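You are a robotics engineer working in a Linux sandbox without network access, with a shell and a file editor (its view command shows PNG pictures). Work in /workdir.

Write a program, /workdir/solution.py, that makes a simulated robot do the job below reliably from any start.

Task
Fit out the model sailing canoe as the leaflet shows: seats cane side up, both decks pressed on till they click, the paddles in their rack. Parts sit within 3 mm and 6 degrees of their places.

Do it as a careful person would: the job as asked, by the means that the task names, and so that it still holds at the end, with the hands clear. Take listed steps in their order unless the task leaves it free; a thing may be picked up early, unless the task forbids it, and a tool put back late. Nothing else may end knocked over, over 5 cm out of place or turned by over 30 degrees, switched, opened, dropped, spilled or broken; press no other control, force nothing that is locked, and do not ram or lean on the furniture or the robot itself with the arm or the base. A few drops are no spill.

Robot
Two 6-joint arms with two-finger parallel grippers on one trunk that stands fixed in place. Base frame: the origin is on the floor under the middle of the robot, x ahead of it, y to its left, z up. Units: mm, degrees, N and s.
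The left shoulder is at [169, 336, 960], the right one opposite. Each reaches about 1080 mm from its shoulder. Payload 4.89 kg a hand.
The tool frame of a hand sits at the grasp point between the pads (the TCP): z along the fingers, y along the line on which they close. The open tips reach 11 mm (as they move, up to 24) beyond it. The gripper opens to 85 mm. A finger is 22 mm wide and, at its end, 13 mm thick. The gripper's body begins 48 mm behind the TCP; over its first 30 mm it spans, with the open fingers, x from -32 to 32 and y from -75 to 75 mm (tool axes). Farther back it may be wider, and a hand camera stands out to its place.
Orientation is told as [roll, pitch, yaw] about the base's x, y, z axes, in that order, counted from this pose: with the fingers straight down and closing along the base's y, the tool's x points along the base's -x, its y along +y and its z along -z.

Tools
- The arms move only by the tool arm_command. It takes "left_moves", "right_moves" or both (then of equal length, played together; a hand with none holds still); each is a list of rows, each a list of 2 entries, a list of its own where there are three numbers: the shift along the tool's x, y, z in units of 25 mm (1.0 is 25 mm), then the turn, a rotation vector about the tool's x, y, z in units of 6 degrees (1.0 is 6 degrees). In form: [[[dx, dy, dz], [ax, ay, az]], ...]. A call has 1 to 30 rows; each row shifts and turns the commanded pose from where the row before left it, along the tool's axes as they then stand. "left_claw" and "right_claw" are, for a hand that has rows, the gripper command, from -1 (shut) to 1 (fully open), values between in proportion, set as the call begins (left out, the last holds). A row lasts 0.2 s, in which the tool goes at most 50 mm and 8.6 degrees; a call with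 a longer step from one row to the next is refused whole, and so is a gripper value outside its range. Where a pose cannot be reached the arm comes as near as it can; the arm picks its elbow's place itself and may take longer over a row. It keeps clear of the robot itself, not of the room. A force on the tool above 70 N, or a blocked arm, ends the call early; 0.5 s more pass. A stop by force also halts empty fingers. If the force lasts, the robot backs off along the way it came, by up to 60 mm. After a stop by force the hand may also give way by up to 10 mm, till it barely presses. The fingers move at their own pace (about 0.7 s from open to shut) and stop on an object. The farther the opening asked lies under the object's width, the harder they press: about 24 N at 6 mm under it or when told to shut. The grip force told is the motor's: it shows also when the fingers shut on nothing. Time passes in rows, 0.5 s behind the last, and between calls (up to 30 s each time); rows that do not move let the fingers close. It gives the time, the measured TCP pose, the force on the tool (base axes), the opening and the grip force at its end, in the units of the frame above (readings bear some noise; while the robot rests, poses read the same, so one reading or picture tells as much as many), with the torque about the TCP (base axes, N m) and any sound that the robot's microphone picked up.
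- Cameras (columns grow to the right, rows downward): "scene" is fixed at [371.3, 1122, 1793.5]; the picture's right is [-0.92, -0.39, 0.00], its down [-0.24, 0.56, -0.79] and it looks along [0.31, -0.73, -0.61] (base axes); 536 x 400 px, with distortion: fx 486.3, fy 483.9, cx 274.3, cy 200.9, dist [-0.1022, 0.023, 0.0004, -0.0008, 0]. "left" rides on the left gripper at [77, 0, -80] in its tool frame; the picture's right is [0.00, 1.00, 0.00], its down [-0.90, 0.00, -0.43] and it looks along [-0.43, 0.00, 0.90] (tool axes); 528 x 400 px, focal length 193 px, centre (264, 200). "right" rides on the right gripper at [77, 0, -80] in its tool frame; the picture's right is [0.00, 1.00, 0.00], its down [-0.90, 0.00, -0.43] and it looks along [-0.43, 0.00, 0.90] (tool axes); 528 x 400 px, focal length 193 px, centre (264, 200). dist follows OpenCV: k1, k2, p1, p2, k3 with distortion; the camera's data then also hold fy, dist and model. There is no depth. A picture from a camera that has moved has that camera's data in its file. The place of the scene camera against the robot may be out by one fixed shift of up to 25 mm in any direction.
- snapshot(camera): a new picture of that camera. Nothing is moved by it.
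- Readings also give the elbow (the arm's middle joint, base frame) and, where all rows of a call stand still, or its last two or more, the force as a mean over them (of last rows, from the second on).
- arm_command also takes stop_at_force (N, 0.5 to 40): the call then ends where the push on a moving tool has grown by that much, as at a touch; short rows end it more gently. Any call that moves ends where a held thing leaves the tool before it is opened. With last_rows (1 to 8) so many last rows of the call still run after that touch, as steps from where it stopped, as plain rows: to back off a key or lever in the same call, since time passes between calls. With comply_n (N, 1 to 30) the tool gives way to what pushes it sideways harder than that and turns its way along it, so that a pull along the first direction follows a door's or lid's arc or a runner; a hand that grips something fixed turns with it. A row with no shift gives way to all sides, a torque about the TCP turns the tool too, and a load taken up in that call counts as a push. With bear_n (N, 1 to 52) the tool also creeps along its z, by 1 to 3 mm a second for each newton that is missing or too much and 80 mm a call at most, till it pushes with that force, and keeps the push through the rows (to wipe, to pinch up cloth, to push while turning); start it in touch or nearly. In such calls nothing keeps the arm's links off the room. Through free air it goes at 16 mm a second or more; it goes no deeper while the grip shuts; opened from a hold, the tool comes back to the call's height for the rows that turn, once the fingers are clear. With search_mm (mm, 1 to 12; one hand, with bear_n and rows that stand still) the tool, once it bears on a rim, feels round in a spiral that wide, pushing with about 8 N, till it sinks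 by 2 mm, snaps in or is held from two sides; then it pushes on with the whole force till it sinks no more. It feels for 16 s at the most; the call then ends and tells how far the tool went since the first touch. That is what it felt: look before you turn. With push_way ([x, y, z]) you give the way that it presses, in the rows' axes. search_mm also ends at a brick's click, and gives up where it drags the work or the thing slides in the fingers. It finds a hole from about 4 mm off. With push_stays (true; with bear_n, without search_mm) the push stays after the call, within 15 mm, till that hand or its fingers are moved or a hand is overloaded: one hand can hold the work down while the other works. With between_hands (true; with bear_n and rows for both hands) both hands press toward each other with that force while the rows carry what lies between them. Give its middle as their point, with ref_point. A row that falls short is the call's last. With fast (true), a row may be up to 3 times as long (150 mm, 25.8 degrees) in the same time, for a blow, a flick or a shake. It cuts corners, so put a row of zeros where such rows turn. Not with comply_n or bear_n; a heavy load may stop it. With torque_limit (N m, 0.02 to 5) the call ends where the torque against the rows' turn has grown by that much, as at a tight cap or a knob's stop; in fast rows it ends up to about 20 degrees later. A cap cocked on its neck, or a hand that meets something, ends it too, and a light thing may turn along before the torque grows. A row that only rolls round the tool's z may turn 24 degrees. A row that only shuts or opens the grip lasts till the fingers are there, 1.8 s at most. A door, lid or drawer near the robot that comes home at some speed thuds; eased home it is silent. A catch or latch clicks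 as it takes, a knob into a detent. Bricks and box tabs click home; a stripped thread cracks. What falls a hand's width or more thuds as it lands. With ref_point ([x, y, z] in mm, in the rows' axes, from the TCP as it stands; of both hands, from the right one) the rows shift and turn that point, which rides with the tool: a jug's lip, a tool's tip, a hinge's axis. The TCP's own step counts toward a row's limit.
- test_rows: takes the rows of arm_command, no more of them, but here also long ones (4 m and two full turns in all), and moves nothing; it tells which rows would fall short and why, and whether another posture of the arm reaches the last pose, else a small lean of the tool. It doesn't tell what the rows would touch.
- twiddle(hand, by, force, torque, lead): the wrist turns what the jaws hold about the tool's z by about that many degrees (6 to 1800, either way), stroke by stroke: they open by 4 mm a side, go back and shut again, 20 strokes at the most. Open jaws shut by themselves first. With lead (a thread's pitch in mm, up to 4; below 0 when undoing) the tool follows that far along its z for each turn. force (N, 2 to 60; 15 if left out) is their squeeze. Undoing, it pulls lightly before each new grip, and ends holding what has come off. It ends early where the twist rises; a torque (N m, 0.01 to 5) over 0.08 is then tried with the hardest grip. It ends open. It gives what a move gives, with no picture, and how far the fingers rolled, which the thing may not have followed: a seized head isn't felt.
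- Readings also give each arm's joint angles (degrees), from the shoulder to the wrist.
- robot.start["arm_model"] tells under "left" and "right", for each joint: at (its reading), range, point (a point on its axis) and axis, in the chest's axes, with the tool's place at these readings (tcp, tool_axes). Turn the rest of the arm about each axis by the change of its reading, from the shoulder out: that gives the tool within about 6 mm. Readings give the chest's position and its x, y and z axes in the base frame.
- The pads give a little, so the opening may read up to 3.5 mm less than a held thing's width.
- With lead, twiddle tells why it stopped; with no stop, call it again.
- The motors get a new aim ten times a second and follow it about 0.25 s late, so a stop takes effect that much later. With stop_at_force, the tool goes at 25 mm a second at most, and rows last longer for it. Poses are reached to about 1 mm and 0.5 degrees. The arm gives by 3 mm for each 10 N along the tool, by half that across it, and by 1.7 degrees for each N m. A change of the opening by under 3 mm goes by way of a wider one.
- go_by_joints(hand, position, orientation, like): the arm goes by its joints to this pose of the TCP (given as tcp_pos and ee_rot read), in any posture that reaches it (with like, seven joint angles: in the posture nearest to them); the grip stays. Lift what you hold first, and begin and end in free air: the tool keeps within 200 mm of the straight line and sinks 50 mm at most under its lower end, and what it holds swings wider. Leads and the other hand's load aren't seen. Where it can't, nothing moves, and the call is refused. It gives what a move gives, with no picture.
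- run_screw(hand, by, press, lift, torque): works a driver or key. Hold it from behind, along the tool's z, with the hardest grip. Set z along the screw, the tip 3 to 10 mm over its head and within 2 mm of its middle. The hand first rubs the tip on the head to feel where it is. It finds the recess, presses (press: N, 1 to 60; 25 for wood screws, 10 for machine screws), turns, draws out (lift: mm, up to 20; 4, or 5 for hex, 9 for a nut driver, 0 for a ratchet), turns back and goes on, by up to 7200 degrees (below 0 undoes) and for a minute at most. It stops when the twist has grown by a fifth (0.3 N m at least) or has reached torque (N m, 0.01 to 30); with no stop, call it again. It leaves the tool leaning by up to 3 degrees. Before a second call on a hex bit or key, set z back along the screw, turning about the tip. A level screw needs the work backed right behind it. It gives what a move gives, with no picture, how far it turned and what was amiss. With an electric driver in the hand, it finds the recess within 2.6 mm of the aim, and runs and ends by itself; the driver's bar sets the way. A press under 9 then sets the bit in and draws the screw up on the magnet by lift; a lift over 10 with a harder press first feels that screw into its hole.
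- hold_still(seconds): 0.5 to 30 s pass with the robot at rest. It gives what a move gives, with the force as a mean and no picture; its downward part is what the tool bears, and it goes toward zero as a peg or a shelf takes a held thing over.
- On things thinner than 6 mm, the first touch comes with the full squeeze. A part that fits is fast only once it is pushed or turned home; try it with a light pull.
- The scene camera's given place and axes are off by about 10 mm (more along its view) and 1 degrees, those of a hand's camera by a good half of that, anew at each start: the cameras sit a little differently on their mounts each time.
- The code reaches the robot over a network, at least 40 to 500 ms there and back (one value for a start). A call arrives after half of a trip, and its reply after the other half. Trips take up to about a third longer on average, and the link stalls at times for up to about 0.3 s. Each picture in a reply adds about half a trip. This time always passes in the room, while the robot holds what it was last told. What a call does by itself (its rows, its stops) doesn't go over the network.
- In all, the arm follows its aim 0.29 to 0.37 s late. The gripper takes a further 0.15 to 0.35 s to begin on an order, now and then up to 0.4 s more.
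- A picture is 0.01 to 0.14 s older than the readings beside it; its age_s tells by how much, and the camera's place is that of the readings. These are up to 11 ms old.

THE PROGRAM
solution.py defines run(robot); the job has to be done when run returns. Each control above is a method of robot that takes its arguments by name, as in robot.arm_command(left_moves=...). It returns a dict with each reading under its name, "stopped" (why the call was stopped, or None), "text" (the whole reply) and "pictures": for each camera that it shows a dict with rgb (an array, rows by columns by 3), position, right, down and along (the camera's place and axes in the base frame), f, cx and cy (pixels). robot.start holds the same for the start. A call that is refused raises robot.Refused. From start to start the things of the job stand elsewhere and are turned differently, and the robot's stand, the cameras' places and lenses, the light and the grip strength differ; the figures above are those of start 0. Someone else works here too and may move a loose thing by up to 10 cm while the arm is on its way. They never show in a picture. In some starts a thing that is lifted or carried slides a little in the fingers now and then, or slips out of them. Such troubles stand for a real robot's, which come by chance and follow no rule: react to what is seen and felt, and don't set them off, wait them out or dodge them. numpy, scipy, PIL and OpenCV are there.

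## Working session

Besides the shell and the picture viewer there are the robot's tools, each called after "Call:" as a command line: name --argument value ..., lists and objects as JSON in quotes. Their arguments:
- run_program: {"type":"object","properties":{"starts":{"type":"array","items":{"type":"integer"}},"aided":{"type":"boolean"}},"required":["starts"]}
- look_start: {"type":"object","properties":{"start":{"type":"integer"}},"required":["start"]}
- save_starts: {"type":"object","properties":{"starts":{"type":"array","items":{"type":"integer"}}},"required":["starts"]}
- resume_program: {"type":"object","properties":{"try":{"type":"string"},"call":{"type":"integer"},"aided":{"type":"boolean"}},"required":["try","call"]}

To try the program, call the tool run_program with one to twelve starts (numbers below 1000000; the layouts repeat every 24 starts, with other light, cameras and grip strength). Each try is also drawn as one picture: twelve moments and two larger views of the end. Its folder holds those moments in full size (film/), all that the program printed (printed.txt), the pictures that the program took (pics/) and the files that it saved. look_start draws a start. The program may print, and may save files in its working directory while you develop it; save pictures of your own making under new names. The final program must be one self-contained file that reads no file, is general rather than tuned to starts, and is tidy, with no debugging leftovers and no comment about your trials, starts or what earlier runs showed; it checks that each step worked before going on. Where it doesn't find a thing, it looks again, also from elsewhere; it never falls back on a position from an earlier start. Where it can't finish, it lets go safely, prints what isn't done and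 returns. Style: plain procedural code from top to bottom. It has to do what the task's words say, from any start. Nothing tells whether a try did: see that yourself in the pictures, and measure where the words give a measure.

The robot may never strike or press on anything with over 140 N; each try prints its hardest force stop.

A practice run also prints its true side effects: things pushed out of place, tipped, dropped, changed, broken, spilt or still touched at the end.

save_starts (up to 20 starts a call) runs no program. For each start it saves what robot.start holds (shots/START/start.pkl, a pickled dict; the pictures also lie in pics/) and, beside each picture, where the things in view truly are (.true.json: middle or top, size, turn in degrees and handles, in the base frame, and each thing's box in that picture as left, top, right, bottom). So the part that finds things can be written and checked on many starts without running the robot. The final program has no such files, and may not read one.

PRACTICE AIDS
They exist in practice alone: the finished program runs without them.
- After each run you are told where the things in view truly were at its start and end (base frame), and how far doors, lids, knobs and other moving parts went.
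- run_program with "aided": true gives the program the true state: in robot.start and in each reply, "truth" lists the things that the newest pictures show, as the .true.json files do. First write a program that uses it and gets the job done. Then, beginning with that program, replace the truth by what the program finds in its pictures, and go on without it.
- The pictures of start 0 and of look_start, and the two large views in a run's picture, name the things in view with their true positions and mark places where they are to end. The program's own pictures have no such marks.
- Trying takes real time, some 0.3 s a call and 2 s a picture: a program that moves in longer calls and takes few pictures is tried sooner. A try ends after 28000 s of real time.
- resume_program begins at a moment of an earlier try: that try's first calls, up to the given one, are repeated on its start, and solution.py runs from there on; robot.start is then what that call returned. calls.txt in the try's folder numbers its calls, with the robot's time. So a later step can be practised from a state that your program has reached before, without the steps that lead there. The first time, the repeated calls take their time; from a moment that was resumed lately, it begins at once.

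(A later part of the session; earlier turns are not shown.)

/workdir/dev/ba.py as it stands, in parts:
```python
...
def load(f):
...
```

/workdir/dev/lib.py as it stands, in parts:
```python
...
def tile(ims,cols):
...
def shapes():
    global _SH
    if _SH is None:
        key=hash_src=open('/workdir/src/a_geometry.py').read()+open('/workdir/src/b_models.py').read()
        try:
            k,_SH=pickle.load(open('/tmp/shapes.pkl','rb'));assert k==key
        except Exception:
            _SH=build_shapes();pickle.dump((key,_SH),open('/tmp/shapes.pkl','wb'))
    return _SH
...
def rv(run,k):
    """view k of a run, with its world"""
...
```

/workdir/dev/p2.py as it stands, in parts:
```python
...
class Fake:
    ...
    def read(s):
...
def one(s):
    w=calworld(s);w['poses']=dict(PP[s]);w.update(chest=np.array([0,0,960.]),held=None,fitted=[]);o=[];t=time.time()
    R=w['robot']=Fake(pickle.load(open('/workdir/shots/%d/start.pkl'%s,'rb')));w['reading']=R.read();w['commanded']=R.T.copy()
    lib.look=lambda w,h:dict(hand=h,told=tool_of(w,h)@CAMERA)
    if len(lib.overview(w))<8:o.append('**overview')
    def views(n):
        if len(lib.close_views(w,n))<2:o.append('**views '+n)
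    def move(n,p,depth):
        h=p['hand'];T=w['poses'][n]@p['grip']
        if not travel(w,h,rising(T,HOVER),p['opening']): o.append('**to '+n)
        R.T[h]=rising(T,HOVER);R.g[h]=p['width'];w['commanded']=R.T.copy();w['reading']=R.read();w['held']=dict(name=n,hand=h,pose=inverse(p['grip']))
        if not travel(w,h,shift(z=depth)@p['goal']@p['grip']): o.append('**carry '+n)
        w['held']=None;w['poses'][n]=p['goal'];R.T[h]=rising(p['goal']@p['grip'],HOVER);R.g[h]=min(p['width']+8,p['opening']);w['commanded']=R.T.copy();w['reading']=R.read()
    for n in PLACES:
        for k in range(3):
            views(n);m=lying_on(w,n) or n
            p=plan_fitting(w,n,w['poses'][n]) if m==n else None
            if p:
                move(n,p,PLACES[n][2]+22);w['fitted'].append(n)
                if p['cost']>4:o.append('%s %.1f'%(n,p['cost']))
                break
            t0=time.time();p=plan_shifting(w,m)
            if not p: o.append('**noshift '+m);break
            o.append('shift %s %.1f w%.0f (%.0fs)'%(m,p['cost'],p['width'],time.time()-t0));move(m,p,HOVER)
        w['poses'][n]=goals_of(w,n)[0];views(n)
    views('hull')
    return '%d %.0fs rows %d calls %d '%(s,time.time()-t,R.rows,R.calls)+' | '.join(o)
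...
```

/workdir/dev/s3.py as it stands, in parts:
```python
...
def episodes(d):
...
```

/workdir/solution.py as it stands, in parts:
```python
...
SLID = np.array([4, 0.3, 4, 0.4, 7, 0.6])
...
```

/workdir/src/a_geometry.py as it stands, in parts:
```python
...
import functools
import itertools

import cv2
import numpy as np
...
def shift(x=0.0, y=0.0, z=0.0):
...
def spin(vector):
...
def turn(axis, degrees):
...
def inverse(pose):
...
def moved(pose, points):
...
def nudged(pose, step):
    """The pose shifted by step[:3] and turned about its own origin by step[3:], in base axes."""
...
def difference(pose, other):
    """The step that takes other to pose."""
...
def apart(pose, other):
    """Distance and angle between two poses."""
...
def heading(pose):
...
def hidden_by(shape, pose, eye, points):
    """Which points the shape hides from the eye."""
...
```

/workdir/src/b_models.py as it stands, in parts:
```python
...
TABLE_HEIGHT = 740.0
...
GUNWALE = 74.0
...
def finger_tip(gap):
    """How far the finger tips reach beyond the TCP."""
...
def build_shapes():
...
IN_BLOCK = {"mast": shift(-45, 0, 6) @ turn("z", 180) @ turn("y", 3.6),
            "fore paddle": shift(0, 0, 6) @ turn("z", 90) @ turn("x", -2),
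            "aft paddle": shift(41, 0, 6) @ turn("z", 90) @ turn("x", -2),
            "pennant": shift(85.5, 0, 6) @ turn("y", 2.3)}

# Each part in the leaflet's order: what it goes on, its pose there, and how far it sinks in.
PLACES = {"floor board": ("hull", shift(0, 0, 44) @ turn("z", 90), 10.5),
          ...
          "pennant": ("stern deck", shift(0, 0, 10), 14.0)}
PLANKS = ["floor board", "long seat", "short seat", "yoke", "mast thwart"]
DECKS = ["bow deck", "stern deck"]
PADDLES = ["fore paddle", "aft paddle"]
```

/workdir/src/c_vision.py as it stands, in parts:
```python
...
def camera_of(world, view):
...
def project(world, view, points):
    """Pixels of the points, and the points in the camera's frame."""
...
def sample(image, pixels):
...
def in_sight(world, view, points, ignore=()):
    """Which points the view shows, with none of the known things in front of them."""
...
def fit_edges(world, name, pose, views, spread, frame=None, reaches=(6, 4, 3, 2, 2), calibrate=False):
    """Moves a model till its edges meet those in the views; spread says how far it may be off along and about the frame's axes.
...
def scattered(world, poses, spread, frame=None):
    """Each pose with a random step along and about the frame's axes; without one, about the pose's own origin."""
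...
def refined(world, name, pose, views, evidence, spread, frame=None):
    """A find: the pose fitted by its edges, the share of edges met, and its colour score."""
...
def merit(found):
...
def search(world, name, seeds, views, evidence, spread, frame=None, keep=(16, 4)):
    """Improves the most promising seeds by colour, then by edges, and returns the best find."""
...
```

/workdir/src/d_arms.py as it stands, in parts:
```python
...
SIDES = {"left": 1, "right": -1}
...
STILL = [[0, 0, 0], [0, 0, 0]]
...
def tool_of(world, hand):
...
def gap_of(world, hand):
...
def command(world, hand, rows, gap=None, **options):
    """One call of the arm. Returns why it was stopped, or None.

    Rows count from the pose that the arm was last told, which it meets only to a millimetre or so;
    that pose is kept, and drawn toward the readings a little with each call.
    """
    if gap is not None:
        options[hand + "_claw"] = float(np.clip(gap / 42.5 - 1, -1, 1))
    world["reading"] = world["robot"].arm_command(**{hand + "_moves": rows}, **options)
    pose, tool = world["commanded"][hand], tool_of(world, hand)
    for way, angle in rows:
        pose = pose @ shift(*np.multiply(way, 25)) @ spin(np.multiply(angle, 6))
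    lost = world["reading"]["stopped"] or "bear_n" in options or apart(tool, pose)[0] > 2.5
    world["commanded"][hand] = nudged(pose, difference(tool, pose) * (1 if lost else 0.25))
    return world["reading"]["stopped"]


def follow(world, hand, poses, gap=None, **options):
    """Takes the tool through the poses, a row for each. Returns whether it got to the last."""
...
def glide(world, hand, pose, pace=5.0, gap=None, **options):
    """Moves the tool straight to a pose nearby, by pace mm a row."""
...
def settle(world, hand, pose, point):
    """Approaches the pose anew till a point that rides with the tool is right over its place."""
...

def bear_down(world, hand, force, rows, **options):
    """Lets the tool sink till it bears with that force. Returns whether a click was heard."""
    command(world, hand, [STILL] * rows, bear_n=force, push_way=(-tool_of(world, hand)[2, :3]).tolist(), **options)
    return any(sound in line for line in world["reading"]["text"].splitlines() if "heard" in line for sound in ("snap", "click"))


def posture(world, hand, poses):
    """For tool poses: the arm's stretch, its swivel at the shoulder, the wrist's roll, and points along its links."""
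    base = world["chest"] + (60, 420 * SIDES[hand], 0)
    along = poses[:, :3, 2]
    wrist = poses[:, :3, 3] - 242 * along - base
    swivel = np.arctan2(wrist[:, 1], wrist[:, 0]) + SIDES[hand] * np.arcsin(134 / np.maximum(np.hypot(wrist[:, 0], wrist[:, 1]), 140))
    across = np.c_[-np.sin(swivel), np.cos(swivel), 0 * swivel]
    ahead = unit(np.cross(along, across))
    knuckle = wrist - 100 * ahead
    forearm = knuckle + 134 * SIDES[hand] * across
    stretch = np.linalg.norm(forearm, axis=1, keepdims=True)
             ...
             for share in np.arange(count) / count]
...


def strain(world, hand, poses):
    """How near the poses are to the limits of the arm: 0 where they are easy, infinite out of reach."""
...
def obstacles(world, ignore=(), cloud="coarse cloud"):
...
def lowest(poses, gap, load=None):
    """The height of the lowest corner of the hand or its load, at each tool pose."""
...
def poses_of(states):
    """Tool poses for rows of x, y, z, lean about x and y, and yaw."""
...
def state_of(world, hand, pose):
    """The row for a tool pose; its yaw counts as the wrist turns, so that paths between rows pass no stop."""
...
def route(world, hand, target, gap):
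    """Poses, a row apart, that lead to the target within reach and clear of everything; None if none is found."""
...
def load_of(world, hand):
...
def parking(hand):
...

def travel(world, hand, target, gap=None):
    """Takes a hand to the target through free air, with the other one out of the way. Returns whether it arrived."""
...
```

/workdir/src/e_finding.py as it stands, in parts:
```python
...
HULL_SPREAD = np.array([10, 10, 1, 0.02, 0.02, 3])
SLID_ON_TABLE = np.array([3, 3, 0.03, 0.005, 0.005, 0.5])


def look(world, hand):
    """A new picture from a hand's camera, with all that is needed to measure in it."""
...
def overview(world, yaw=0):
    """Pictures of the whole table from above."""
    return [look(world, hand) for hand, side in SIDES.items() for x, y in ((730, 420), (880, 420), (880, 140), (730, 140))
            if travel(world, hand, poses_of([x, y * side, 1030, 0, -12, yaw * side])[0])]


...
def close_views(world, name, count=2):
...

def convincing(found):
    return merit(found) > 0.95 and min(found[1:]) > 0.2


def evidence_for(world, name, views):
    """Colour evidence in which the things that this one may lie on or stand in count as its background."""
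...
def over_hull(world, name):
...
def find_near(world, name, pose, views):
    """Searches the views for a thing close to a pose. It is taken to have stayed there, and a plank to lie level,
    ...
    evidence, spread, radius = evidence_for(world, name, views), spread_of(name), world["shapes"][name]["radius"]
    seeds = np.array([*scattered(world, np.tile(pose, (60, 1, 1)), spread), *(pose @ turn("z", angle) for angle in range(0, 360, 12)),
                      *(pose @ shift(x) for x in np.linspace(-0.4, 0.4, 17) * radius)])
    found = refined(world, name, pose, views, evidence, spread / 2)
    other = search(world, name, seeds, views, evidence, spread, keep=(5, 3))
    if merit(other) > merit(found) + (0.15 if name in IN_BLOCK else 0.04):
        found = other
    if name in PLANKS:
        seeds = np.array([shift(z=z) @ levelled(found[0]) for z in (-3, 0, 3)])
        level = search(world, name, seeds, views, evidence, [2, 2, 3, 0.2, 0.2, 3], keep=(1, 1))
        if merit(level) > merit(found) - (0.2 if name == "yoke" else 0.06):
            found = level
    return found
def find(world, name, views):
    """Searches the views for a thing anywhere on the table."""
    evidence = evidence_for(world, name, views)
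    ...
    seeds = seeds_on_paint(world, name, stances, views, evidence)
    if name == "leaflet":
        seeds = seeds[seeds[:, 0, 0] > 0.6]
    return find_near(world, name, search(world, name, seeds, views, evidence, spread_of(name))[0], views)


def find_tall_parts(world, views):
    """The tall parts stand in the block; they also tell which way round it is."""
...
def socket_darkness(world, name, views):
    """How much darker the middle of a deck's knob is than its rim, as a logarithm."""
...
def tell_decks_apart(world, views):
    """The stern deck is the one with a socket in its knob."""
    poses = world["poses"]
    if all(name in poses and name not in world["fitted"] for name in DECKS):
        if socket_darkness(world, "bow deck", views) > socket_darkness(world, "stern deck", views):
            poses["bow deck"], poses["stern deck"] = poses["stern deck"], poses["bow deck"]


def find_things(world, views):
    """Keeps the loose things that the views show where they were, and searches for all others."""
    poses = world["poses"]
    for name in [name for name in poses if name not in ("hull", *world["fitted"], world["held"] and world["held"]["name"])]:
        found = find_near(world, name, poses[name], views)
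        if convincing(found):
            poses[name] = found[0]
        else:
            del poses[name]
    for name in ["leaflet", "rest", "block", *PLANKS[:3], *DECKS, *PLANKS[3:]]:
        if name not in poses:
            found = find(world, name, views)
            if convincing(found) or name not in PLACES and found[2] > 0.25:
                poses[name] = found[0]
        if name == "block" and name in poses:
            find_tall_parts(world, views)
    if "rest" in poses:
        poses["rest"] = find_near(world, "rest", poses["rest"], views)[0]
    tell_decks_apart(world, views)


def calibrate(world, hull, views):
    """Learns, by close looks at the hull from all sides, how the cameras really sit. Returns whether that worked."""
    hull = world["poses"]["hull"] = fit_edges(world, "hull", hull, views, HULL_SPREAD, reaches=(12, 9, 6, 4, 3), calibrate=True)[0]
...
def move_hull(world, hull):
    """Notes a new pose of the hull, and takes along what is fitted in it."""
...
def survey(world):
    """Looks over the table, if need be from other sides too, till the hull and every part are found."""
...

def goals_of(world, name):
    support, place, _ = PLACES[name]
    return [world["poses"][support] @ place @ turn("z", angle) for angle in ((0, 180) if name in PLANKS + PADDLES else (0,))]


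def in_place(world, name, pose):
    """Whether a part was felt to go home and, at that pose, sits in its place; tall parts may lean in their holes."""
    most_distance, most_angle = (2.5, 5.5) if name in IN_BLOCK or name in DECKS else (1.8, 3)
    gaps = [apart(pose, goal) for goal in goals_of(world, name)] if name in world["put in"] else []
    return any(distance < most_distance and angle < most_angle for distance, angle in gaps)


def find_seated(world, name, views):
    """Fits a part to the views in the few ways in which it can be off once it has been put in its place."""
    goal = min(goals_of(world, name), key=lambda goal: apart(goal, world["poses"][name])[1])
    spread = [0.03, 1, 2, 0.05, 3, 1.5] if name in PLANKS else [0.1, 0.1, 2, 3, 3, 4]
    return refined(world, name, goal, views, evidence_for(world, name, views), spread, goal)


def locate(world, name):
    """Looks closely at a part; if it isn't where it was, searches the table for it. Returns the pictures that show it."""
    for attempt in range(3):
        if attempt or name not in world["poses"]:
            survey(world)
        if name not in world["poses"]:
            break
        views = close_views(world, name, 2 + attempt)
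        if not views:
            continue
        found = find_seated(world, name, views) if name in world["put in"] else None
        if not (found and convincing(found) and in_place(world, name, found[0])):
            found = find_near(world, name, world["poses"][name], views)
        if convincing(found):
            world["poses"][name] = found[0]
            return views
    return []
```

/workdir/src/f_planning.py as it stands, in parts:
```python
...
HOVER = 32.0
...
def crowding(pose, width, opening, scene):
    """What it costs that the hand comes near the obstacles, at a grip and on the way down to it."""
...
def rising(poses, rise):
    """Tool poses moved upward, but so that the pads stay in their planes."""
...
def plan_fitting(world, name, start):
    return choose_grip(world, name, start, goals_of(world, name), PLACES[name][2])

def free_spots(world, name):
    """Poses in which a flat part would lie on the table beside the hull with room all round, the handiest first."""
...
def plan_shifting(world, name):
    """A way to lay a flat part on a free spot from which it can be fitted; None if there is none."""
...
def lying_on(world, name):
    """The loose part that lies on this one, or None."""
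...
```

```bash
cd /workdir && cp -r src /tmp/src_before_rewrite && python3 - <<'E'
import re
def sub(path, old, new):
    s=open(path).read(); assert s.count(old)==1,(path,old,s.count(old)); open(path,'w').write(s.replace(old,new))

# ---- places relative to the hull
s=open('src/b_models.py').read()
i=s.index("# Each part in the leaflet's order"); j=s.index("PLANKS = ")
s=s[:i]+'''# Each part in the leaflet's order: its pose in the hull, and how far it sinks in.
PLACES = {"floor board": (shift(0, 0, 44) @ turn("z", 90), 10.5),
          "short seat": (shift(0, 112, 73), 5.0),
          "yoke": (shift(0, 0, 73), 5.0),
          "long seat": (shift(0, -58, 73), 5.0),
          "mast thwart": (shift(0, -118, 73), 5.0),
          "bow deck": (shift(0, -177, GUNWALE) @ turn("z", -90), 4.5),
          "stern deck": (shift(0, 177, GUNWALE) @ turn("z", 90), 4.5),
          "aft paddle": (shift(82, 112, 20.5) @ turn("z", 90), 15.0),
          "fore paddle": (shift(82, 48, 20.5) @ turn("z", 90), 15.0),
          "mast": (shift(0, -118, 40) @ turn("z", 90), 37.0),
          "pennant": (shift(0, 177, 84) @ turn("z", 90), 14.0)}
# How far a pole leans toward its cloth when it stands in its place, and which later part holds an earlier one in.
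LEANS = {"mast": 2.4, "pennant": 1.5}
HELD_IN_BY = {"floor board": "yoke", "mast thwart": "mast", "stern deck": "pennant"}
'''+s[j:]
open('src/b_models.py','w').write(s)

# ---- arms
sub('src/d_arms.py','''    world["commanded"][hand] = nudged(pose, difference(tool, pose) * (1 if lost else 0.25))
''','''    world["commanded"][hand] = nudged(pose, difference(tool, pose) * (1 if lost else 0.25))
    if world["held"]:
        for sound in re.findall("snap|click|pop", "".join(re.findall("heard.*", world["reading"]["text"]))):
            world["held"]["clicked"] = sound != "pop"
''')
sub('src/a_geometry.py','import itertools\n','import itertools\nimport re\n')
s=open('src/d_arms.py').read()
i=s.index("def bear_down"); j=s.index("def posture")
s=s[:i]+'''def bear_down(world, hand, force, floor):
    """Lets the tool sink till it bears with that force or has come down to the height floor."""
    for _ in range(8):
        before = tool_of(world, hand)
        stopped = command(world, hand, [STILL] * 10, bear_n=force, push_way=(-before[2, :3]).tolist())
        if stopped or not floor < tool_of(world, hand)[2, 3] < before[2, 3] - 0.5:
            break


'''+s[j:]
i=s.index("def travel")
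s=s[:i]+'''def go(world, hand, target, gap=None):
    """Takes a hand to the target through free air; where no path leads there, it first rises a little."""
    path = route(world, hand, target, gap or gap_of(world, hand))
    if path is None and tool_of(world, hand)[2, 3] < world["table"] + 260:
        glide(world, hand, shift(z=25) @ world["commanded"][hand], 3, stop_at_force=5)
        path = route(world, hand, target, gap or gap_of(world, hand))
    return path is not None and follow(world, hand, path, gap)


def travel(world, hand, target, gap=None):
    """Takes a hand to the target, with the other one out of the way. Returns whether it arrived."""
    other = "right" if hand == "left" else "left"
    parked = apart(tool_of(world, other), parking(other))[0] < 60 or go(world, other, parking(other))
    return parked and go(world, hand, target, gap)
'''
open('src/d_arms.py','w').write(s)

# ---- finding
f='src/e_finding.py'
sub(f,'''    return [look(world, hand) for hand, side in SIDES.items() for x, y in ((730, 420), (880, 420), (880, 140), (730, 140))
            if travel(world, hand, poses_of([x, y * side, 1030, 0, -12, yaw * side])[0])]
''','''    views = [look(world, hand) for hand, side in SIDES.items() for x, y in ((730, 420), (880, 420), (880, 140), (730, 140))
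             if travel(world, hand, poses_of([x, y * side, 1030, 0, -12, yaw * side])[0])]
    return views or [look(world, hand) for hand in SIDES]
''')
sub(f,'''def convincing(found):
    return merit(found) > 0.95 and min(found[1:]) > 0.2
''','''def convincing(found, least=0.95):
    return merit(found) > least and min(found[1:]) > 0.2


def beyond_doubt(name, found):
    """The flat parts look so much alike that only a very good fit rules out a piece of another one."""
    return convincing(found, 1.3 if name in PLANKS + DECKS else 0.95)
''')
sub(f,'''    seeds = np.array([*scattered(world, np.tile(pose, (60, 1, 1)), spread), *(pose @ turn("z", angle) for angle in range(0, 360, 12)),
                      *(pose @ shift(x) for x in np.linspace(-0.4, 0.4, 17) * radius)])
    found = refined(world, name, pose, views, evidence, spread / 2)
    other = search(world, name, seeds, views, evidence, spread, keep=(5, 3))
    if merit(other) > merit(found) + (0.15 if name in IN_BLOCK else 0.04):
        found = other
''','''    found = refined(world, name, pose, views, evidence, spread / 2)
    for _ in range(3):
        seeds = np.array([*scattered(world, np.tile(pose, (60, 1, 1)), spread), *(pose @ turn("z", angle) for angle in range(0, 360, 12)),
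                          *(pose @ shift(x) for x in np.linspace(-0.5, 0.5, 21) * radius)])
        other = search(world, name, seeds, views, evidence, spread, keep=(5, 3))
        if merit(other) < merit(found) + (0.15 if name in IN_BLOCK else 0.04):
            break
        found, pose = other, other[0]
''')
sub(f,'''    if name == "leaflet":
        seeds = seeds[seeds[:, 0, 0] > 0.6]
''','''    if name == "leaflet":
        seeds = seeds[seeds[:, 0, 0] > 0.6]
    elif name != "hull":
        seeds = seeds[np.abs(seeds[:, 1, 3] - world["poses"]["hull"][1, 3]) < KIT_SPREAD]
''')
sub(f,'''    """Searches the views for a thing anywhere on the table."""''','''    """Searches the views for a thing anywhere on the stretch of table where the kit is laid out."""''')
sub(f,'''SLID_ON_TABLE = np.array([3, 3, 0.03, 0.005, 0.005, 0.5])
''','''SLID_ON_TABLE = np.array([3, 3, 0.03, 0.005, 0.005, 0.5])
KIT_SPREAD = 520.0
''')
sub(f,'''    """The stern deck is the one with a socket in its knob."""
    poses = world["poses"]
    if all(name in poses and name not in world["fitted"] for name in DECKS):
        if socket_darkness(world, "bow deck", views) > socket_darkness(world, "stern deck", views):
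            poses["bow deck"], poses["stern deck"] = poses["stern deck"], poses["bow deck"]
''','''    """The stern deck is the one with a socket in its knob. Returns whether the two had been mixed up."""
    poses = world["poses"]
    mixed = (all(name in poses and name in loose_things(world) for name in DECKS)
             and socket_darkness(world, "bow deck", views) > socket_darkness(world, "stern deck", views) + 0.25)
    if mixed:
        poses["bow deck"], poses["stern deck"] = poses["stern deck"], poses["bow deck"]
    return mixed


def loose_things(world):
    return [name for name in world["shapes"] if name not in ("hull", *world["fitted"], world["held"] and world["held"]["name"])]
''')
s=open(f).read()
i=s.index("def find_things"); j=s.index("def calibrate")
s=s[:i]+'''def find_things(world, views):
    """Keeps the loose things that the views clearly show where they were, and searches for all others."""
    poses, doubtful = world["poses"], {}
    for name in [name for name in loose_things(world) if name in poses]:
        found = find_near(world, name, poses[name], views)
        if beyond_doubt(name, found):
            poses[name] = found[0]
        else:
            doubtful[name] = [found]
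            del poses[name]
    for name in ["leaflet", "rest", "block", *PLANKS[:3], *DECKS, *PLANKS[3:]]:
        if name not in poses:
            found = max([*doubtful.get(name, []), find(world, name, views)], key=merit)
            if convincing(found) or name not in PLACES and found[2] > 0.25:
                poses[name] = found[0]
        if name == "block" and name in poses:
            find_tall_parts(world, views)
    if "rest" in poses:
        poses["rest"] = find_near(world, "rest", poses["rest"], views)[0]
    tell_decks_apart(world, views)


'''+s[j:]
i=s.index("def goals_of")
s=s[:i]+'''def goals_of(world, name):
    return [world["poses"]["hull"] @ PLACES[name][0] @ turn("z", angle) for angle in ((0, 180) if name in PLANKS + PADDLES else (0,))]


def leaning(name, pose, angles):
    """What tips a tall part, which stands in its place at that pose, about the middle of its hole."""
    hole = pose @ shift(z=PLACES[name][1] / 2)
    return hole @ spin([*angles, 0]) @ inverse(hole)


def in_place(world, name, pose):
    """Whether a part was felt to go home and, at that pose, sits in its place; tall parts may lean in their holes."""
    most_angle = 4.0 if name in PLANKS else 5.4
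    steps = [difference(pose, goal) for goal in goals_of(world, name)] if name in world["put in"] else []
    return any(np.hypot(*step[:2]) < 2.5 and -3 < step[2] < 2.2 and np.linalg.norm(step[3:]) < most_angle for step in steps)


def find_seated(world, name, views):
    """Fits a part to the views in the few ways in which it can be off once it has been put in its place."""
    goal, evidence = min(goals_of(world, name), key=lambda goal: apart(goal, world["poses"][name])[1]), evidence_for(world, name, views)
    spread = [0.03, 1, 2, 0.05, 3, 1.5] if name in PLANKS else [0.1, 0.1, 1, 3, 3, 4]
    leans = ((0, 0), (0, 2.8), (0, -2.8), (2.8, 0), (-2.8, 0)) if name in IN_BLOCK else ((0, 0),)
    return max((refined(world, name, leaning(name, goal, angles) @ goal, views, evidence, spread, goal @ shift(z=PLACES[name][1] / 2))
                for angles in leans), key=merit)


def locate(world, name):
    """Looks closely at a part; if it isn't where it was, searches the table for it. Returns the pictures that show it."""
    for attempt in range(3):
        if attempt or name not in world["poses"]:
            survey(world)
        if name not in world["poses"]:
            break
        views = close_views(world, name, 2 + (attempt > 0 or name in PLANKS and name not in world["put in"]))
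        if not views:
            continue
        found = find_seated(world, name, views) if name in world["put in"] else None
        if not (found and convincing(found, 0.8) and in_place(world, name, found[0])):
            found = find_near(world, name, world["poses"][name], views)
            if not (beyond_doubt(name, found) or attempt and convincing(found)):
                continue
        world["poses"][name] = found[0]
        if not tell_decks_apart(world, views):
            return views
    return []
'''
open(f,'w').write(s)
sub('src/f_planning.py','PLACES[name][2])','PLACES[name][1])')
E
cat > src/g_job.py <<'E'


# ---------------------------------------------------------------- watching the held part

SLIGHTLY = np.array([1, 1, 0.4, 0.5, 0.5, 1.5])
JUST_TAKEN = np.array([1.0, 0.5, 0.5, 0.7, 1.0, 0.7])
CARRIED = np.array([0.3, 0.2, 0.2, 0.15, 0.25, 0.2])
ALONG_PADS = np.array([1, 0, 1, 0, 1, 0])


def still_held(world):
    """Whether the fingers still close on the part; if not, it is no longer known where it is."""
    held = world["held"]
    if held and gap_of(world, held["hand"]) < held["width"] - 2.5:
        world["poses"].pop(held["name"], None)
        world["held"] = None
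    return world["held"] is not None


def pads_of(view):
    return view["tool"] @ shift(z=finger_tip(view["gap"]) - 5)


def contours(view):
    """For each pixel, the direction of the picture's edge there as a vector of twice the angle; short where it is faint."""
    logs = cv2.GaussianBlur(np.log(view["rgb"] + 12), (0, 0), 0.8)
    right, down = cv2.Sobel(logs, -1, 1, 0), cv2.Sobel(logs, -1, 0, 1)
    vectors = np.dstack([(right ** 2 - down ** 2).sum(2), (2 * right * down).sum(2)])
    return vectors / (np.linalg.norm(vectors, axis=2, keepdims=True) + 0.1)


def note_marks(world, view):
    """Notes the edges and the grain that the view shows on the held part, to tell later whether it has slid."""
    held, camera, vectors = world["held"], camera_of(world, view), contours(view)
    shape, pose = world["shapes"][held["name"]], view["tool"] @ held["pose"]
    mask, corners = np.zeros_like(view["free"]), project(world, view, moved(pose, shape["corners"]))[0]
    for solid in shape["solids"]:
        cv2.fillConvexPoly(mask, cv2.convexHull(corners[solid].round().astype(np.int32)), 1)
    spots = np.argwhere(mask * cv2.erode(view["free"], np.ones((3, 3))) * (np.linalg.norm(vectors, axis=2) > 0.3))[:, ::-1]
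    spots = spots[::len(spots) // 500 + 1]
    cloud = moved(pose, shape["cloud"])
    pixels, local = project(world, view, cloud[~hidden_by(shape, pose, camera[:3, 3], cloud)])
    depths = local[cKDTree(pixels).query(spots)[1], 2:]
    points = moved(camera, np.c_[(spots - view["centre"]) / view["f"] * depths, depths])
    seen = in_sight(world, view, points, [held["name"]])
    held["marks"] = moved(inverse(pose), points[seen]), sample(vectors, spots[seen]), inverse(camera) @ pose


def follow_marks(world, view):
    """The held part's pose in a later view, and the share of its marks that is met there.

    Between the pads it can only slide, which it mostly does downward, and swing.
    """
    points, vectors, relative = world["held"]["marks"]
    pads, image = pads_of(view), contours(view)
    before = best = camera_of(world, view) @ relative
    for scale, count in ((3, 1500), (2, 500), (1, 300), (0.5, 200), (0.25, 100), (0.12, 100)):
        poses = np.array([best, before, *scattered(world, np.tile(best, (count, 1, 1)), scale * ALONG_PADS, pads)])
        pixels = project(world, view, points @ poses[:, :3, :3].transpose(0, 2, 1) + poses[:, None, :3, 3])[0]
        met = (sample(image, pixels) * vectors).sum((1, 2)) / ((vectors ** 2).sum() + 2)
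        slides = poses @ inverse(before) @ pads - pads
        doubt = np.linalg.norm(slides[:, :3, 3] * (0.02, 0.02, 0.004), axis=1) + 0.85 * np.linalg.norm(slides[:, :3, 0], axis=1)
        best, share = poses[(met - doubt).argmax()], met[(met - doubt).argmax()]
    return best, share


def measure_grip(world, spread):
    """Looks how the held part sits in the fingers. Returns the picture, or None if the part can't be made out."""
    held = world["held"]
    view = look(world, held["hand"])
    pose, share = follow_marks(world, view)
    pose, met = fit_edges(world, held["name"], pose, [view], spread, pads_of(view), reaches=(4, 3, 2, 2))
    if share < 0.2 and met < 0.6:
        return None
    world["poses"][held["name"]], held["pose"] = pose, inverse(view["tool"]) @ pose
    note_marks(world, view)
    return view


# ---------------------------------------------------------------- moving parts

# Where a part is tried, from its aim, if it doesn't sink in.
FEELING_ROUND = [(0, 0), (0.6, 0), (-0.6, 0), (0, 0.6), (0, -0.6), (0.8, 0.8), (-0.8, -0.8), (0.8, -0.8), (-0.8, 0.8),
                 (1.5, 0), (-1.5, 0), (0, 1.5), (0, -1.5)]


def let_go(world):
    """Opens the fingers a little and lifts them off the part."""
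    held, world["held"] = world["held"], None
    tool = tool_of(world, held["hand"])
    world["poses"][held["name"]] = tool @ held["pose"]
    command(world, held["hand"], [STILL] * 4, min(held["width"] + 8, held["opening"]))
    glide(world, held["hand"], rising(tool, HOVER), 4)


def lower(world, target):
    """Lowers the held part till it touches or the tool is at the target, and lets go."""
    if still_held(world):
        glide(world, world["held"]["hand"], target, 2.5, stop_at_force=3)
    if still_held(world):
        let_go(world)


def set_down(world, goal):
    """Lays the held part at a pose on the table, or as near to it as the fingers allow. Returns whether the hand is free."""
    held = world["held"]
    target = goal @ inverse(held["pose"])
    target[2, 3] += max(0, world["table"] + 1 - lowest(target[None], held["width"], load_of(world, held["hand"]))[0])
    if (np.isfinite(strain(world, held["hand"], target[None])[0] + crowding(target, held["width"], held["opening"], obstacles(world, [held["name"]])))
            and travel(world, held["hand"], rising(target, HOVER))):
        lower(world, target)
    return not still_held(world)


def put_aside(world):
    """Frees the hand, if it still holds a part: a flat one goes to a free spot, a tall one back where it stood."""
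    if still_held(world):
        name = world["held"]["name"]
        any(set_down(world, spot) for spot in ([] if name in IN_BLOCK else free_spots(world, name)) + [world["held"]["from"]])


def seems_moved(world, name, view):
    """Whether a last look at a part shows it to be no longer where it was; not so if it has been found there again."""
    pose, evidence = world["poses"][name], evidence_for(world, name, [view])
    if apart(pose, world["doubted"])[0] < 2:
        return False
    here = refined(world, name, pose, [view], evidence, SLIGHTLY)
    seeds = scattered(world, np.tile(pose, (400, 1, 1)), np.array([10, 10, 0, 0, 0, 6]))
    other = search(world, name, seeds, [view], evidence, np.array([2, 2, 0.1, 0.1, 0.1, 2]), keep=(4, 2))
    return merit(here) < 0.6 or merit(other) > merit(here) + 0.15 and apart(other[0], pose)[0] > 3


def take(world, name, plan, views):
    """Grips a part as planned and lifts it. Returns whether it is well held."""
    hand = plan["hand"]
    if not travel(world, hand, rising(world["poses"][name] @ plan["grip"], HOVER), plan["opening"]):
        return False
    view = look(world, hand)
    if seems_moved(world, name, view):
        world["doubted"] = world["poses"][name]
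        return False
    pose = world["poses"][name] = fit_edges(world, name, world["poses"][name], [*views, view], SLIGHTLY, reaches=(3, 2, 2))[0]
    target = pose @ plan["grip"]
    target[2, 3] += max(0, world["table"] + 1 - lowest(target[None], plan["width"])[0])
    glide(world, hand, rising(target, HOVER - 8))
    if glide(world, hand, target, 3, stop_at_force=4):
        left_over = difference(inverse(tool_of(world, hand)) @ target, np.eye(4)) * ALONG_PADS
        command(world, hand, [STILL] * 4, 0)
        if abs(gap_of(world, hand) - plan["width"]) < 2.5:
            world["held"] = {"name": name, "hand": hand, "pose": nudged(np.eye(4), left_over) @ inverse(target) @ pose,
                             "width": plan["width"], "opening": plan["opening"], "from": pose, "clicked": False}
            return lift(world, target)
        command(world, hand, [STILL] * 4, plan["opening"])
    glide(world, hand, rising(target, HOVER))
    return False


def lift(world, grip):
    """Lifts the part that has just been gripped, or lets it be if it sticks. Returns whether it is well held."""
    held = world["held"]
    world["put in"].discard(held["name"])
    note_marks(world, look(world, held["hand"]))
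    if not glide(world, held["hand"], rising(grip, max(HOVER, PLACES[held["name"]][1] + 8)), 4, stop_at_force=10):
        lower(world, grip)
    return still_held(world) and measure_grip(world, JUST_TAKEN) is not None


def aim(world, name):
    """Looks at the held part and at the hull. Returns the part's goal, or None if the part can't be made out."""
    view = measure_grip(world, CARRIED)
    if view is None:
        return None
    hull, met = fit_edges(world, "hull", world["poses"]["hull"], [view], [0.4, 0.4, 0.15, 0.03, 0.03, 0.1])
    if met < 0.55:
        return None
    if apart(hull, world["poses"]["hull"])[0] > 1.5:
        move_hull(world, hull)
    return hull @ inverse(world["poses"]["hull"]) @ nearest_goal(world, name)


def press_home(world, goal):
    """Lowers the held part till it bears, and presses a deck till it clicks. Returns whether it went home."""
    held = world["held"]
    hand, name, seat = held["hand"], held["name"], (goal @ inverse(held["pose"]))[2, 3]
    bear_down(world, hand, 3, seat + 0.8)
    for force in (7, 14, 2) if name in DECKS and tool_of(world, hand)[2, 3] < seat + 3 else ():
        if still_held(world) and held["clicked"] == (force == 2):
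            bear_down(world, hand, force, np.inf)
    if not still_held(world):
        return False
    if name in DECKS:
        return held["clicked"]
    pose, share = follow_marks(world, look(world, hand))
    step = difference(pose, goal)
    return share > 0.2 and -2.5 < step[2] < 1.6 and np.linalg.norm(step[3:]) < 3


def hover(world, name, offset):
    """Brings the held part, by sight, to just over its place. Returns its goal, or None if that fails."""
    held, depth = world["held"], PLACES[name][1]
    for height in (depth + 4, depth + 2.5):
        goal = aim(world, name) if still_held(world) else None
        if goal is None:
            return None
        over = shift(*offset, height) @ goal @ inverse(held["pose"])
        if not glide(world, held["hand"], over, stop_at_force=4):
            return None
    settle(world, held["hand"], over, held["pose"][:3, 3])
    return goal if still_held(world) else None


def insert(world, goal):
    """Carries the held part to its place and sets it in. Returns whether it went home."""
    held, mishaps = world["held"], 0
    hand, name, depth = held["hand"], held["name"], PLACES[held["name"]][1]
    place = inverse(world["poses"]["hull"]) @ goal
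    for offset in FEELING_ROUND:
        above = shift(z=depth + 22) @ world["poses"]["hull"] @ place @ inverse(held["pose"])
        if not travel(world, hand, above):
            break
        goal = hover(world, name, offset)
        if goal is not None and press_home(world, goal):
            if name in LEANS:
                glide(world, hand, leaning(name, goal, (0, LEANS[name])) @ world["commanded"][hand], 1.5, stop_at_force=3)
            world["put in"].add(name)
            let_go(world)
            return True
        if still_held(world):
            glide(world, hand, shift(z=max(above[2, 3] - tool_of(world, hand)[2, 3], 1)) @ world["commanded"][hand], 3, stop_at_force=10)
        mishaps += goal is None
        if not still_held(world) or mishaps > 2:
            break
        if goal is None and mishaps == 2:
            survey(world)
    return False


# ---------------------------------------------------------------- the job

def move_part(world, name, views):
    """Takes a part to its place; if it can't be gripped well, it or what lies on it goes to a free spot. Returns whether that worked."""
    part = lying_on(world, name) or name
    plan = plan_fitting(world, name, world["poses"][name]) if part == name else None
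    if plan:
        return take(world, name, plan, views) and insert(world, plan["goal"])
    views = views if part == name else locate(world, part)
    plan = views and plan_shifting(world, part)
    return plan and take(world, part, plan, views) and set_down(world, plan["goal"])


def fit_part(world, name):
    """Works on a part till it is seen to sit in its place. Returns whether it does."""
    for _ in range(8):
        views = locate(world, name)
        if views and in_place(world, name, world["poses"][name]):
            world["fitted"].append(name)
            return True
        if not views or HELD_IN_BY.get(name) in world["fitted"]:
            break
        if not move_part(world, name, views):
            put_aside(world)
            if world["held"]:
                break
            survey(world)
    return False


def check_canoe(world):
    """Looks the canoe over; a part that no longer seems to be in its place doesn't count as fitted."""
    views = close_views(world, "hull") or overview(world)
    for name in list(world["fitted"]):
        pose, met, _ = find_seated(world, name, views)
        if met < 0.3 or not in_place(world, name, pose):
            world["fitted"].remove(name)


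def withdraw(world):
    """Lets go of whatever is still held, on what lies below it, and takes both hands away."""
    put_aside(world)
    if world["held"]:
        tool = tool_of(world, world["held"]["hand"])
        lower(world, shift(z=world["table"] - lowest(tool[None], world["held"]["width"], load_of(world, world["held"]["hand"]))[0]) @ tool)
    for hand in SIDES:
        go(world, hand, parking(hand))


def run(robot):
    world = {"robot": robot, "reading": robot.start, "chest": np.array(robot.start["chest position"]), "table": TABLE_HEIGHT,
             "random": np.random.default_rng(0), "shapes": build_shapes(), "mount": {hand: np.eye(4) for hand in SIDES},
             "poses": {}, "held": None, "doubted": np.eye(4), "put in": set(), "fitted": []}
    world["commanded"] = {hand: tool_of(world, hand) for hand in SIDES}
    try:
        survey(world)
        if "hull" in world["poses"] and all(fit_part(world, name) for name in PLACES):
            check_canoe(world)
            for name in [name for name in PLACES if name not in world["fitted"]]:
                if not world["held"]:
                    fit_part(world, name)
    except robot.Refused as refusal:
        print("A call was refused:", refusal)
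    withdraw(world)
    missing = [name for name in PLACES if name not in world["fitted"]]
    print("Not fitted: " + ", ".join(missing) if missing else "The canoe is fitted out.")
E
python3 - <<'E'
def sub(path, old, new):
    s=open(path).read(); assert s.count(old)==1,(path,old,s.count(old)); open(path,'w').write(s.replace(old,new))
f='/workdir/src/e_finding.py'
sub(f,'''def leaning(''','''def nearest_goal(world, name):
    return min(goals_of(world, name), key=lambda goal: apart(goal, world["poses"][name])[1])


def leaning(''')
sub(f,'''    goal, evidence = min(goals_of(world, name), key=lambda goal: apart(goal, world["poses"][name])[1]), evidence_for(world, name, views)''','''    goal, evidence = nearest_goal(world, name), evidence_for(world, name, views)''')
E
grep -n "PLACES\[" src/*.py | cut -c1-170
```

```text
src/e_finding.py:263:    return [world["poses"]["hull"] @ PLACES[name][0] @ turn("z", angle) for angle in ((0, 180) if name in PLANKS + PADDLES else (0,))]
src/e_finding.py:272:    hole = pose @ shift(z=PLACES[name][1] / 2)
src/e_finding.py:288:    return max((refined(world, name, leaning(name, goal, angles) @ goal, views, evidence, spread, goal @ shift(z=PLACES[name][1] / 2))
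src/f_planning.py:111:    return choose_grip(world, name, start, goals_of(world, name), PLACES[name][1])
src/g_job.py:163:    if not glide(world, held["hand"], rising(grip, max(HOVER, PLACES[held["name"]][1] + 8)), 4, stop_at_force=10):
src/g_job.py:200:    held, depth = world["held"], PLACES[name][1]
src/g_job.py:215:    hand, name, depth = held["hand"], held["name"], PLACES[held["name"]][1]
```

```bash
cd /workdir && python3 - <<'E'
def sub(path, old, new):
    s=open(path).read(); assert s.count(old)==1,(path,old,s.count(old)); open(path,'w').write(s.replace(old,new))
f='src/e_finding.py'
sub(f,'''        if not tell_decks_apart(world, views):
            return views''','''        if not (name in DECKS and tell_decks_apart(world, views)):
            return views''')
sub(f,'''    poses, doubtful = world["poses"], {}
    for name in [name for name in loose_things(world) if name in poses]:''','''    poses, doubtful = world["poses"], {}
    at_hull = {name: poses[name] for name in loose_things(world) if over_hull(world, name)}
    for name in [name for name in loose_things(world) if name in poses]:''')
sub(f,'''    if "rest" in poses:
        poses["rest"] = find_near''','''    # What is in the hull is hard to make out from afar; a close look will tell.
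    poses.update({name: pose for name, pose in at_hull.items() if name not in poses})
    if "rest" in poses:
        poses["rest"] = find_near''')
f='src/g_job.py'
sub(f,'''    for force in (7, 14, 2) if name in DECKS and tool_of(world, hand)[2, 3] < seat + 3 else ():
        if still_held(world) and held["clicked"] == (force == 2):
            bear_down(world, hand, force, np.inf)
    if not still_held(world):
        return False
    if name in DECKS:
        return held["clicked"]
''','''    if not still_held(world):
        return False
    if name in DECKS:
        for force in (6, 14):
            if not held["clicked"] and tool_of(world, hand)[2, 3] < seat + 3:
                bear_down(world, hand, force, seat)
                bear_down(world, hand, 2, seat)
        return still_held(world) and held["clicked"]
''')
sub(f,'''    command(world, held["hand"], [STILL] * 4, min(held["width"] + 8, held["opening"]))''','''    command(world, held["hand"], [STILL] * 4, held["opening"])''')
sub(f,'''                             "width": plan["width"], "opening": plan["opening"], "from": pose, "clicked": False}''',
'''                             "width": plan["width"], "opening": min(plan["width"] + 8, plan["opening"]), "from": pose, "clicked": False}''')
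E
cat > dev/wrap.py <<'E'


# ================= development only
import pickle as _pk, time as _time
np.set_printoptions(precision=1, suppress=True, linewidth=200)
_D = {"n": 0, "t0": _time.time(), "w": None, "truth": None, "seat": np.eye(4)}
_F = open("log.txt", "w")
def _log(*a):
    w = _D["w"]
    print("[%4.0f %4.0f p%d]" % (w["reading"]["time"] if w else 0, _time.time() - _D["t0"], _D["n"]), *a, file=_F, flush=True)
def _wrap(name, after):
    f = globals()[name]
    def g(world, *a, **k):
        _D["w"] = world
        before = {"poses": dict(world["poses"]), "held": world["held"] and dict(world["held"])}
        r = f(world, *a, **k)
        after(world, r, before, *a, **k)
        return r
    globals()[name] = g
def _look(w, v, b, hand):
    v["id"] = _D["n"]
    _pk.dump({"view": {k: (np.uint8(x) if k == "rgb" else x) for k, x in v.items() if k not in ("paints", "free")},
              "world": {k: x for k, x in w.items() if k not in ("robot", "shapes", "reading", "random")}}, open("v%03d.pkl" % _D["n"], "wb"))
    _D["n"] += 1
_wrap("look", _look)
def _cmd(w, r, b, hand, rows, gap=None, **k):
    R = w["reading"]
    extra = [l[:110] for l in R["text"].split("\n") if l and not l.startswith(("left_", "right_", "chest", "time", "left joints", "right joints"))]
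    if extra: _log("   !", hand, [x for x in k if x != "push_way"], extra, "gap", R[hand + "_finger_gap"], R[hand + "_tcp_pos"])
_wrap("command", _cmd)
_wrap("find_near", lambda w, r, b, n, p, v: _log("near", n, r[0][:3, 3], "hd %.0f tilt %.0f" % (heading(r[0]), np.degrees(np.arccos(min(1, r[0][2, 2])))), "moved %.1f/%.1f" % apart(r[0], p), "met %.2f col %.2f" % r[1:], [x.get("id") for x in v][:4]))
_wrap("find_hull", lambda w, r, b, v: _log("hull", r, r and (w["poses"]["hull"][:3, 3], round(heading(w["poses"]["hull"]), 2)), [difference(m, np.eye(4)) for m in w["mount"].values()]))
_wrap("survey", lambda w, r, b: _log("survey: missing", [n for n in w["shapes"] if n not in w["poses"]]))
_wrap("route", lambda w, r, b, h, t, g: r is None and _log("** no route", h, t[:3, 3], tool_of(w, h)[:3, 3]))
_wrap("travel", lambda w, r, b, h, t, g=None: r or _log("** travel failed", h, t[:3, 3], tool_of(w, h)[:3, 3]))
_wrap("find_seated", lambda w, r, b, n, v: _log("seated", n, difference(r[0], nearest_goal(w, n)), "met %.2f col %.2f" % r[1:], [x.get("id") for x in v]))
def _plan(w, r, b, n, *a):
    _log("plan", n, r and (r["hand"], "cost %.1f w %.0f open %.0f" % (r["cost"], r["width"], r["opening"]), state_of(w, r["hand"], w["poses"][n] @ r["grip"]), "to", state_of(w, r["hand"], r["goal"] @ r["grip"])))
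_wrap("plan_fitting", _plan); _wrap("plan_shifting", _plan)
_wrap("seems_moved", lambda w, r, b, n, v: r and _log("** seems moved", n))
_wrap("take", lambda w, r, b, n, p, v: _log("take" if r else "** take failed", n, "gap", gap_of(w, p["hand"])))
def _marks(w, r, b, v):
    before, pads = camera_of(w, v) @ w["held"]["marks"][2], pads_of(v)
    d = difference(r[0] @ inverse(before) @ pads, pads)
    _D["mark"] = "share %.2f/%d" % (r[1], len(w["held"]["marks"][0])) + (" SLID %s" % d if np.abs(d).max() > 0.3 else "")
_wrap("follow_marks", _marks)
def _grip(w, v, b, spread):
    n = w["held"]["name"]; p = w["poses"][n]
    if v is None: return _log("** grip lost", n, _D["mark"])
    _, met, col = refined(w, n, p, [v], evidence_for(w, n, [v]), CARRIED / 5)
    _log("   grip", _D["mark"], "change", difference(w["held"]["pose"], b["held"]["pose"]), "met %.2f col %.2f" % (met, col))
_wrap("measure_grip", _grip)
def _aim(w, r, b, n):
    if r is None: return _log("** aim None")
    _D["seat"] = r @ inverse(w["held"]["pose"]); _D["mark"] = ""
    _log("   aim", difference(r, nearest_goal(w, n)))
_wrap("aim", _aim)
_wrap("bear_down", lambda w, r, b, h, f, n: _log("   bear", f, "off", difference(tool_of(w, h), _D["seat"]), "F", w["reading"].get(h + "_mean force") or w["reading"][h + "_ft_force"]))
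_wrap("press_home", lambda w, r, b, g: _log("   home" if r else "** not home", _D["mark"]))
_wrap("insert", lambda w, r, b, g: _log("insert" if r else "** insert failed"))
_wrap("set_down", lambda w, r, b, g: r and _log("set down", g[:3, 3]))
_wrap("still_held", lambda w, r, b: b["held"] and not r and _log("** DROPPED", b["held"]["name"], tool_of(w, b["held"]["hand"])[:3, 3]))
def _inp(w, r, b, n, p):
    if n in w["put in"] and not r: _log("** not in place", n, difference(p, nearest_goal(w, n)))
_wrap("in_place", _inp)
_wrap("fit_part", lambda w, r, b, n: _log("=====" if r else "** FAILED", n))
E
cd dev && export OMP_NUM_THREADS=1 OPENBLAS_NUM_THREADS=1 && sed -i 's/PLACES\[n\]\[2\]/PLACES[n][1]/' p2.py && cat > t5.py <<'E'
# tracker on the carries of a run, through the real functions
from lib import *
from s3 import episodes
for d in sorted(glob.glob('/workdir/runs/019_start*'))[:]:
    if d[-2:] not in sys.argv[1:]: continue
    for ks in episodes(d):
        if len(ks)<3: continue
        w0,v0=rv(d,ks[0]);n=w0['held']['name'];w0['held']['pose']=pickle.load(open(d+'/v%03d.pkl'%ks[1],'rb'))['world']['held']['pose']
        note_marks(w0,v0);o=[];t=time.time()
        for k in ks[1:3]:
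            w,v=rv(d,k);before=camera_of(w0,v)@w0['held']['marks'][2];p,s=follow_marks(w0,v);pads=pads_of(v)
            q,met=fit_edges(w0,n,p,[v],CARRIED,pads,reaches=(4,3,2,2))
            o.append('%.2f %s e %s %.2f'%(s,difference(p@inverse(before)@pads,pads).round(1),difference(q,p)[:3].round(1),met))
            w0['held']['pose']=inverse(v['tool'])@q;note_marks(w0,v)
        print(d[-2:],n[:9].ljust(9),ks[0],len(w0['held']['marks'][0]),*o,'%.1fs'%(time.time()-t),sep='|')
E
python3 t5.py 28 33 25 | sed -E 's/ +/ /g; s/-0\. /0 /g; s/ 0\. / 0 /g'
```

```text
25|floor boa|19|462|0.88 [0 0 0. 0 0. 0.] e [-0.2 0 0.2] 0.72|0.95 [0 0 0 0 0. 0.] e [0 -0.1 0.1] 0.77|0.8s
25|short sea|27|444|0.85 [ 0 0. 0 0. 0 -0.] e [0 0 0.1] 0.72|0.93 [ 0 0 0 0. 0 0.] e [0 0 0.1] 0.68|0.8s
25|yoke |35|412|0.86 [ 0 0 0 0. 0 0.] e [ 0.1 0 0 ] 0.87|0.83 [0. 0 0. 0 0. 0.] e [0 0 0.] 0.85|0.8s
25|long seat|43|495|0.83 [ 0 0. 0 0 0 -0.] e [ 0 0 -0.] 0.67|0.98 [0 0 0 0 0 0.] e [0 0 -0.] 0.79|0.8s
25|mast thwa|51|407|0.61 [ 0 0. 0 0 0 0.] e [ 0 -0.1 0 ] 0.75|0.82 [0 0 0 0 0 0.] e [-0.1 0 0 ] 0.67|0.8s
25|mast thwa|57|469|0.86 [ 0 0. 0 0 0 -0.] e [0 0 0.] 0.81|0.77 [ 0 0 0 0 0. -0.] e [0 -0.1 0 ] 0.72|0.8s
25|bow deck |65|461|0.44 [ 0 0. 0 0 0 -0.] e [-0.1 0 0 ] 0.57|0.69 [0 0 0. 0 0 0.] e [0.2 0.1 0 ] 0.72|0.8s
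25|bow deck |92|463|0.58 [0 0 0 0 0 0.] e [-0.1 0 0 ] 0.43|0.68 [0 0 0. 0 0. 0.] e [0. 0 0.] 0.44|0.8s
25|bow deck |111|416|0.66 [0 0.1 0.8 0 0 0 ] e [-0.1 -0.1 -0.1] 0.41|0.82 [0. 0 0. 0 0. 0.] e [0 0 0.] 0.36|0.8s
25|bow deck |132|420|0.66 [ 0 0. 0 0 0 0.] e [0 -0.1 0 ] 0.62|0.75 [ 0 0 0 0. 0 0.] e [0.1 0.2 0.1] 0.59|0.8s
25|stern dec|140|434|0.47 [ 0 0 0 0 0 0.] e [ 0 -0.1 0 ] 0.78|0.83 [ 0 0. 0 0 0. -0.] e [ 0 0 0.] 0.75|0.8s
25|aft paddl|159|394|0.89 [0 0 0. 0 0. 0.] e [ 0.1 0 0 ] 0.80|0.95 [0 0 0. 0 0 0.] e [ 0.1 0 0 ] 0.80|0.8s
28|floor boa|19|478|0.80 [ 0 0. 0 0 0 0.] e [0 0 0.] 0.82|0.96 [0 0 0. 0 0 -0.] e [0 0 0.] 0.83|0.9s
28|short sea|27|497|0.82 [-0.7 0 -0.9 0 0. 0 ] e [ 0.1 0 0 ] 0.66|0.76 [ 0 0. 0 0 0 0.] e [-0.1 0 -0.1] 0.58|0.8s
28|short sea|33|472|0.77 [0 0 0. 0 0. -0.] e [-0.2 0 0 ] 0.79|0.99 [ 0 0 0 0 0 0.] e [0 0 -0.] 0.80|1.0s
28|yoke |41|464|0.70 [-0.1 0 -1.2 0 0.2 0 ] e [-0.1 0 -0.1] 0.72|0.68 [0 0 0 0. 0 -0.] e [-0.1 0 0 ] 0.72|0.8s
28|yoke |47|437|0.88 [ 0 0. 0 0. 0 -0.] e [0 0 -0.] 0.61|0.83 [ 0 0 0 0. 0 -0.] e [0 0 -0.] 0.58|0.8s
28|yoke |55|420|0.89 [0 0 0. 0 0. 0.] e [0 0 -0.] 0.64|0.86 [0 0 0. 0 0 0.] e [0 0 -0.] 0.58|0.8s
33|floor boa|19|486|0.84 [0 0 0 0 0 0.] e [-0.2 0 0.1] 0.80|0.97 [0 0 0 0 0. 0.] e [0 0.1 0 ] 0.82|0.9s
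33|short sea|27|481|0.73 [0 0 0. 0 0 -0.] e [0. 0 0.1] 0.66|0.98 [0 0 0 0. 0 0.] e [0 0 0.] 0.69|0.8s
33|yoke |35|455|0.79 [0 0 0. 0 0 0.] e [0. 0 0.] 0.76|0.81 [ 0 0. 0 0. 0 -0.] e [0. 0 0.] 0.71|0.8s
33|long seat|43|440|0.88 [0. 0 0. 0 0. 0.] e [-0.1 0 0. ] 0.70|0.95 [0 0 0 0. 0 -0.] e [-0.1 0 0 ] 0.78|0.8s
33|mast thwa|51|429|0.55 [-0.5 0 -1.5 0 0 0 ] e [-0.1 0 0 ] 0.67|0.77 [ 0 0. 0 0 0 0.] e [0 0 0.] 0.66|0.8s
33|bow deck |59|495|0.64 [ 0 0 0 0. 0 0.] e [0 -0.1 0 ] 0.78|0.50 [0 -0.3 0.6 0 0. 0 ] e [-0.1 -0.1 0 ] 0.40|0.8s
33|stern dec|67|437|0.72 [0 0 0 0 0 0.] e [0. 0 0.] 0.78|0.87 [ 0 0. 0 0 0 -0.] e [ 0 0 0.] 0.78|0.9s
33|aft paddl|75|384|0.74 [0 0 -2.7 0 -0.1 0 ] e [0.4 0.5 0 ] 0.80|0.93 [ 0 0 0 0 0 0.] e [0.1 0.1 0 ] 0.82|0.9s
33|fore padd|94|438|0.82 [0 0 0. 0 0. 0.] e [-0.1 0.2 0 ] 0.85|0.95 [0 0 0. 0 0 0.] e [-0.1 0 0 ] 0.85|0.8s
33|mast |102|441|0.92 [0 0 0. 0 0 0.] e [-0.4 -0.3 0 ] 0.85|0.94 [ 0 0. 0 0 0 0.] e [ 0 0 0.] 0.88|0.8s
```

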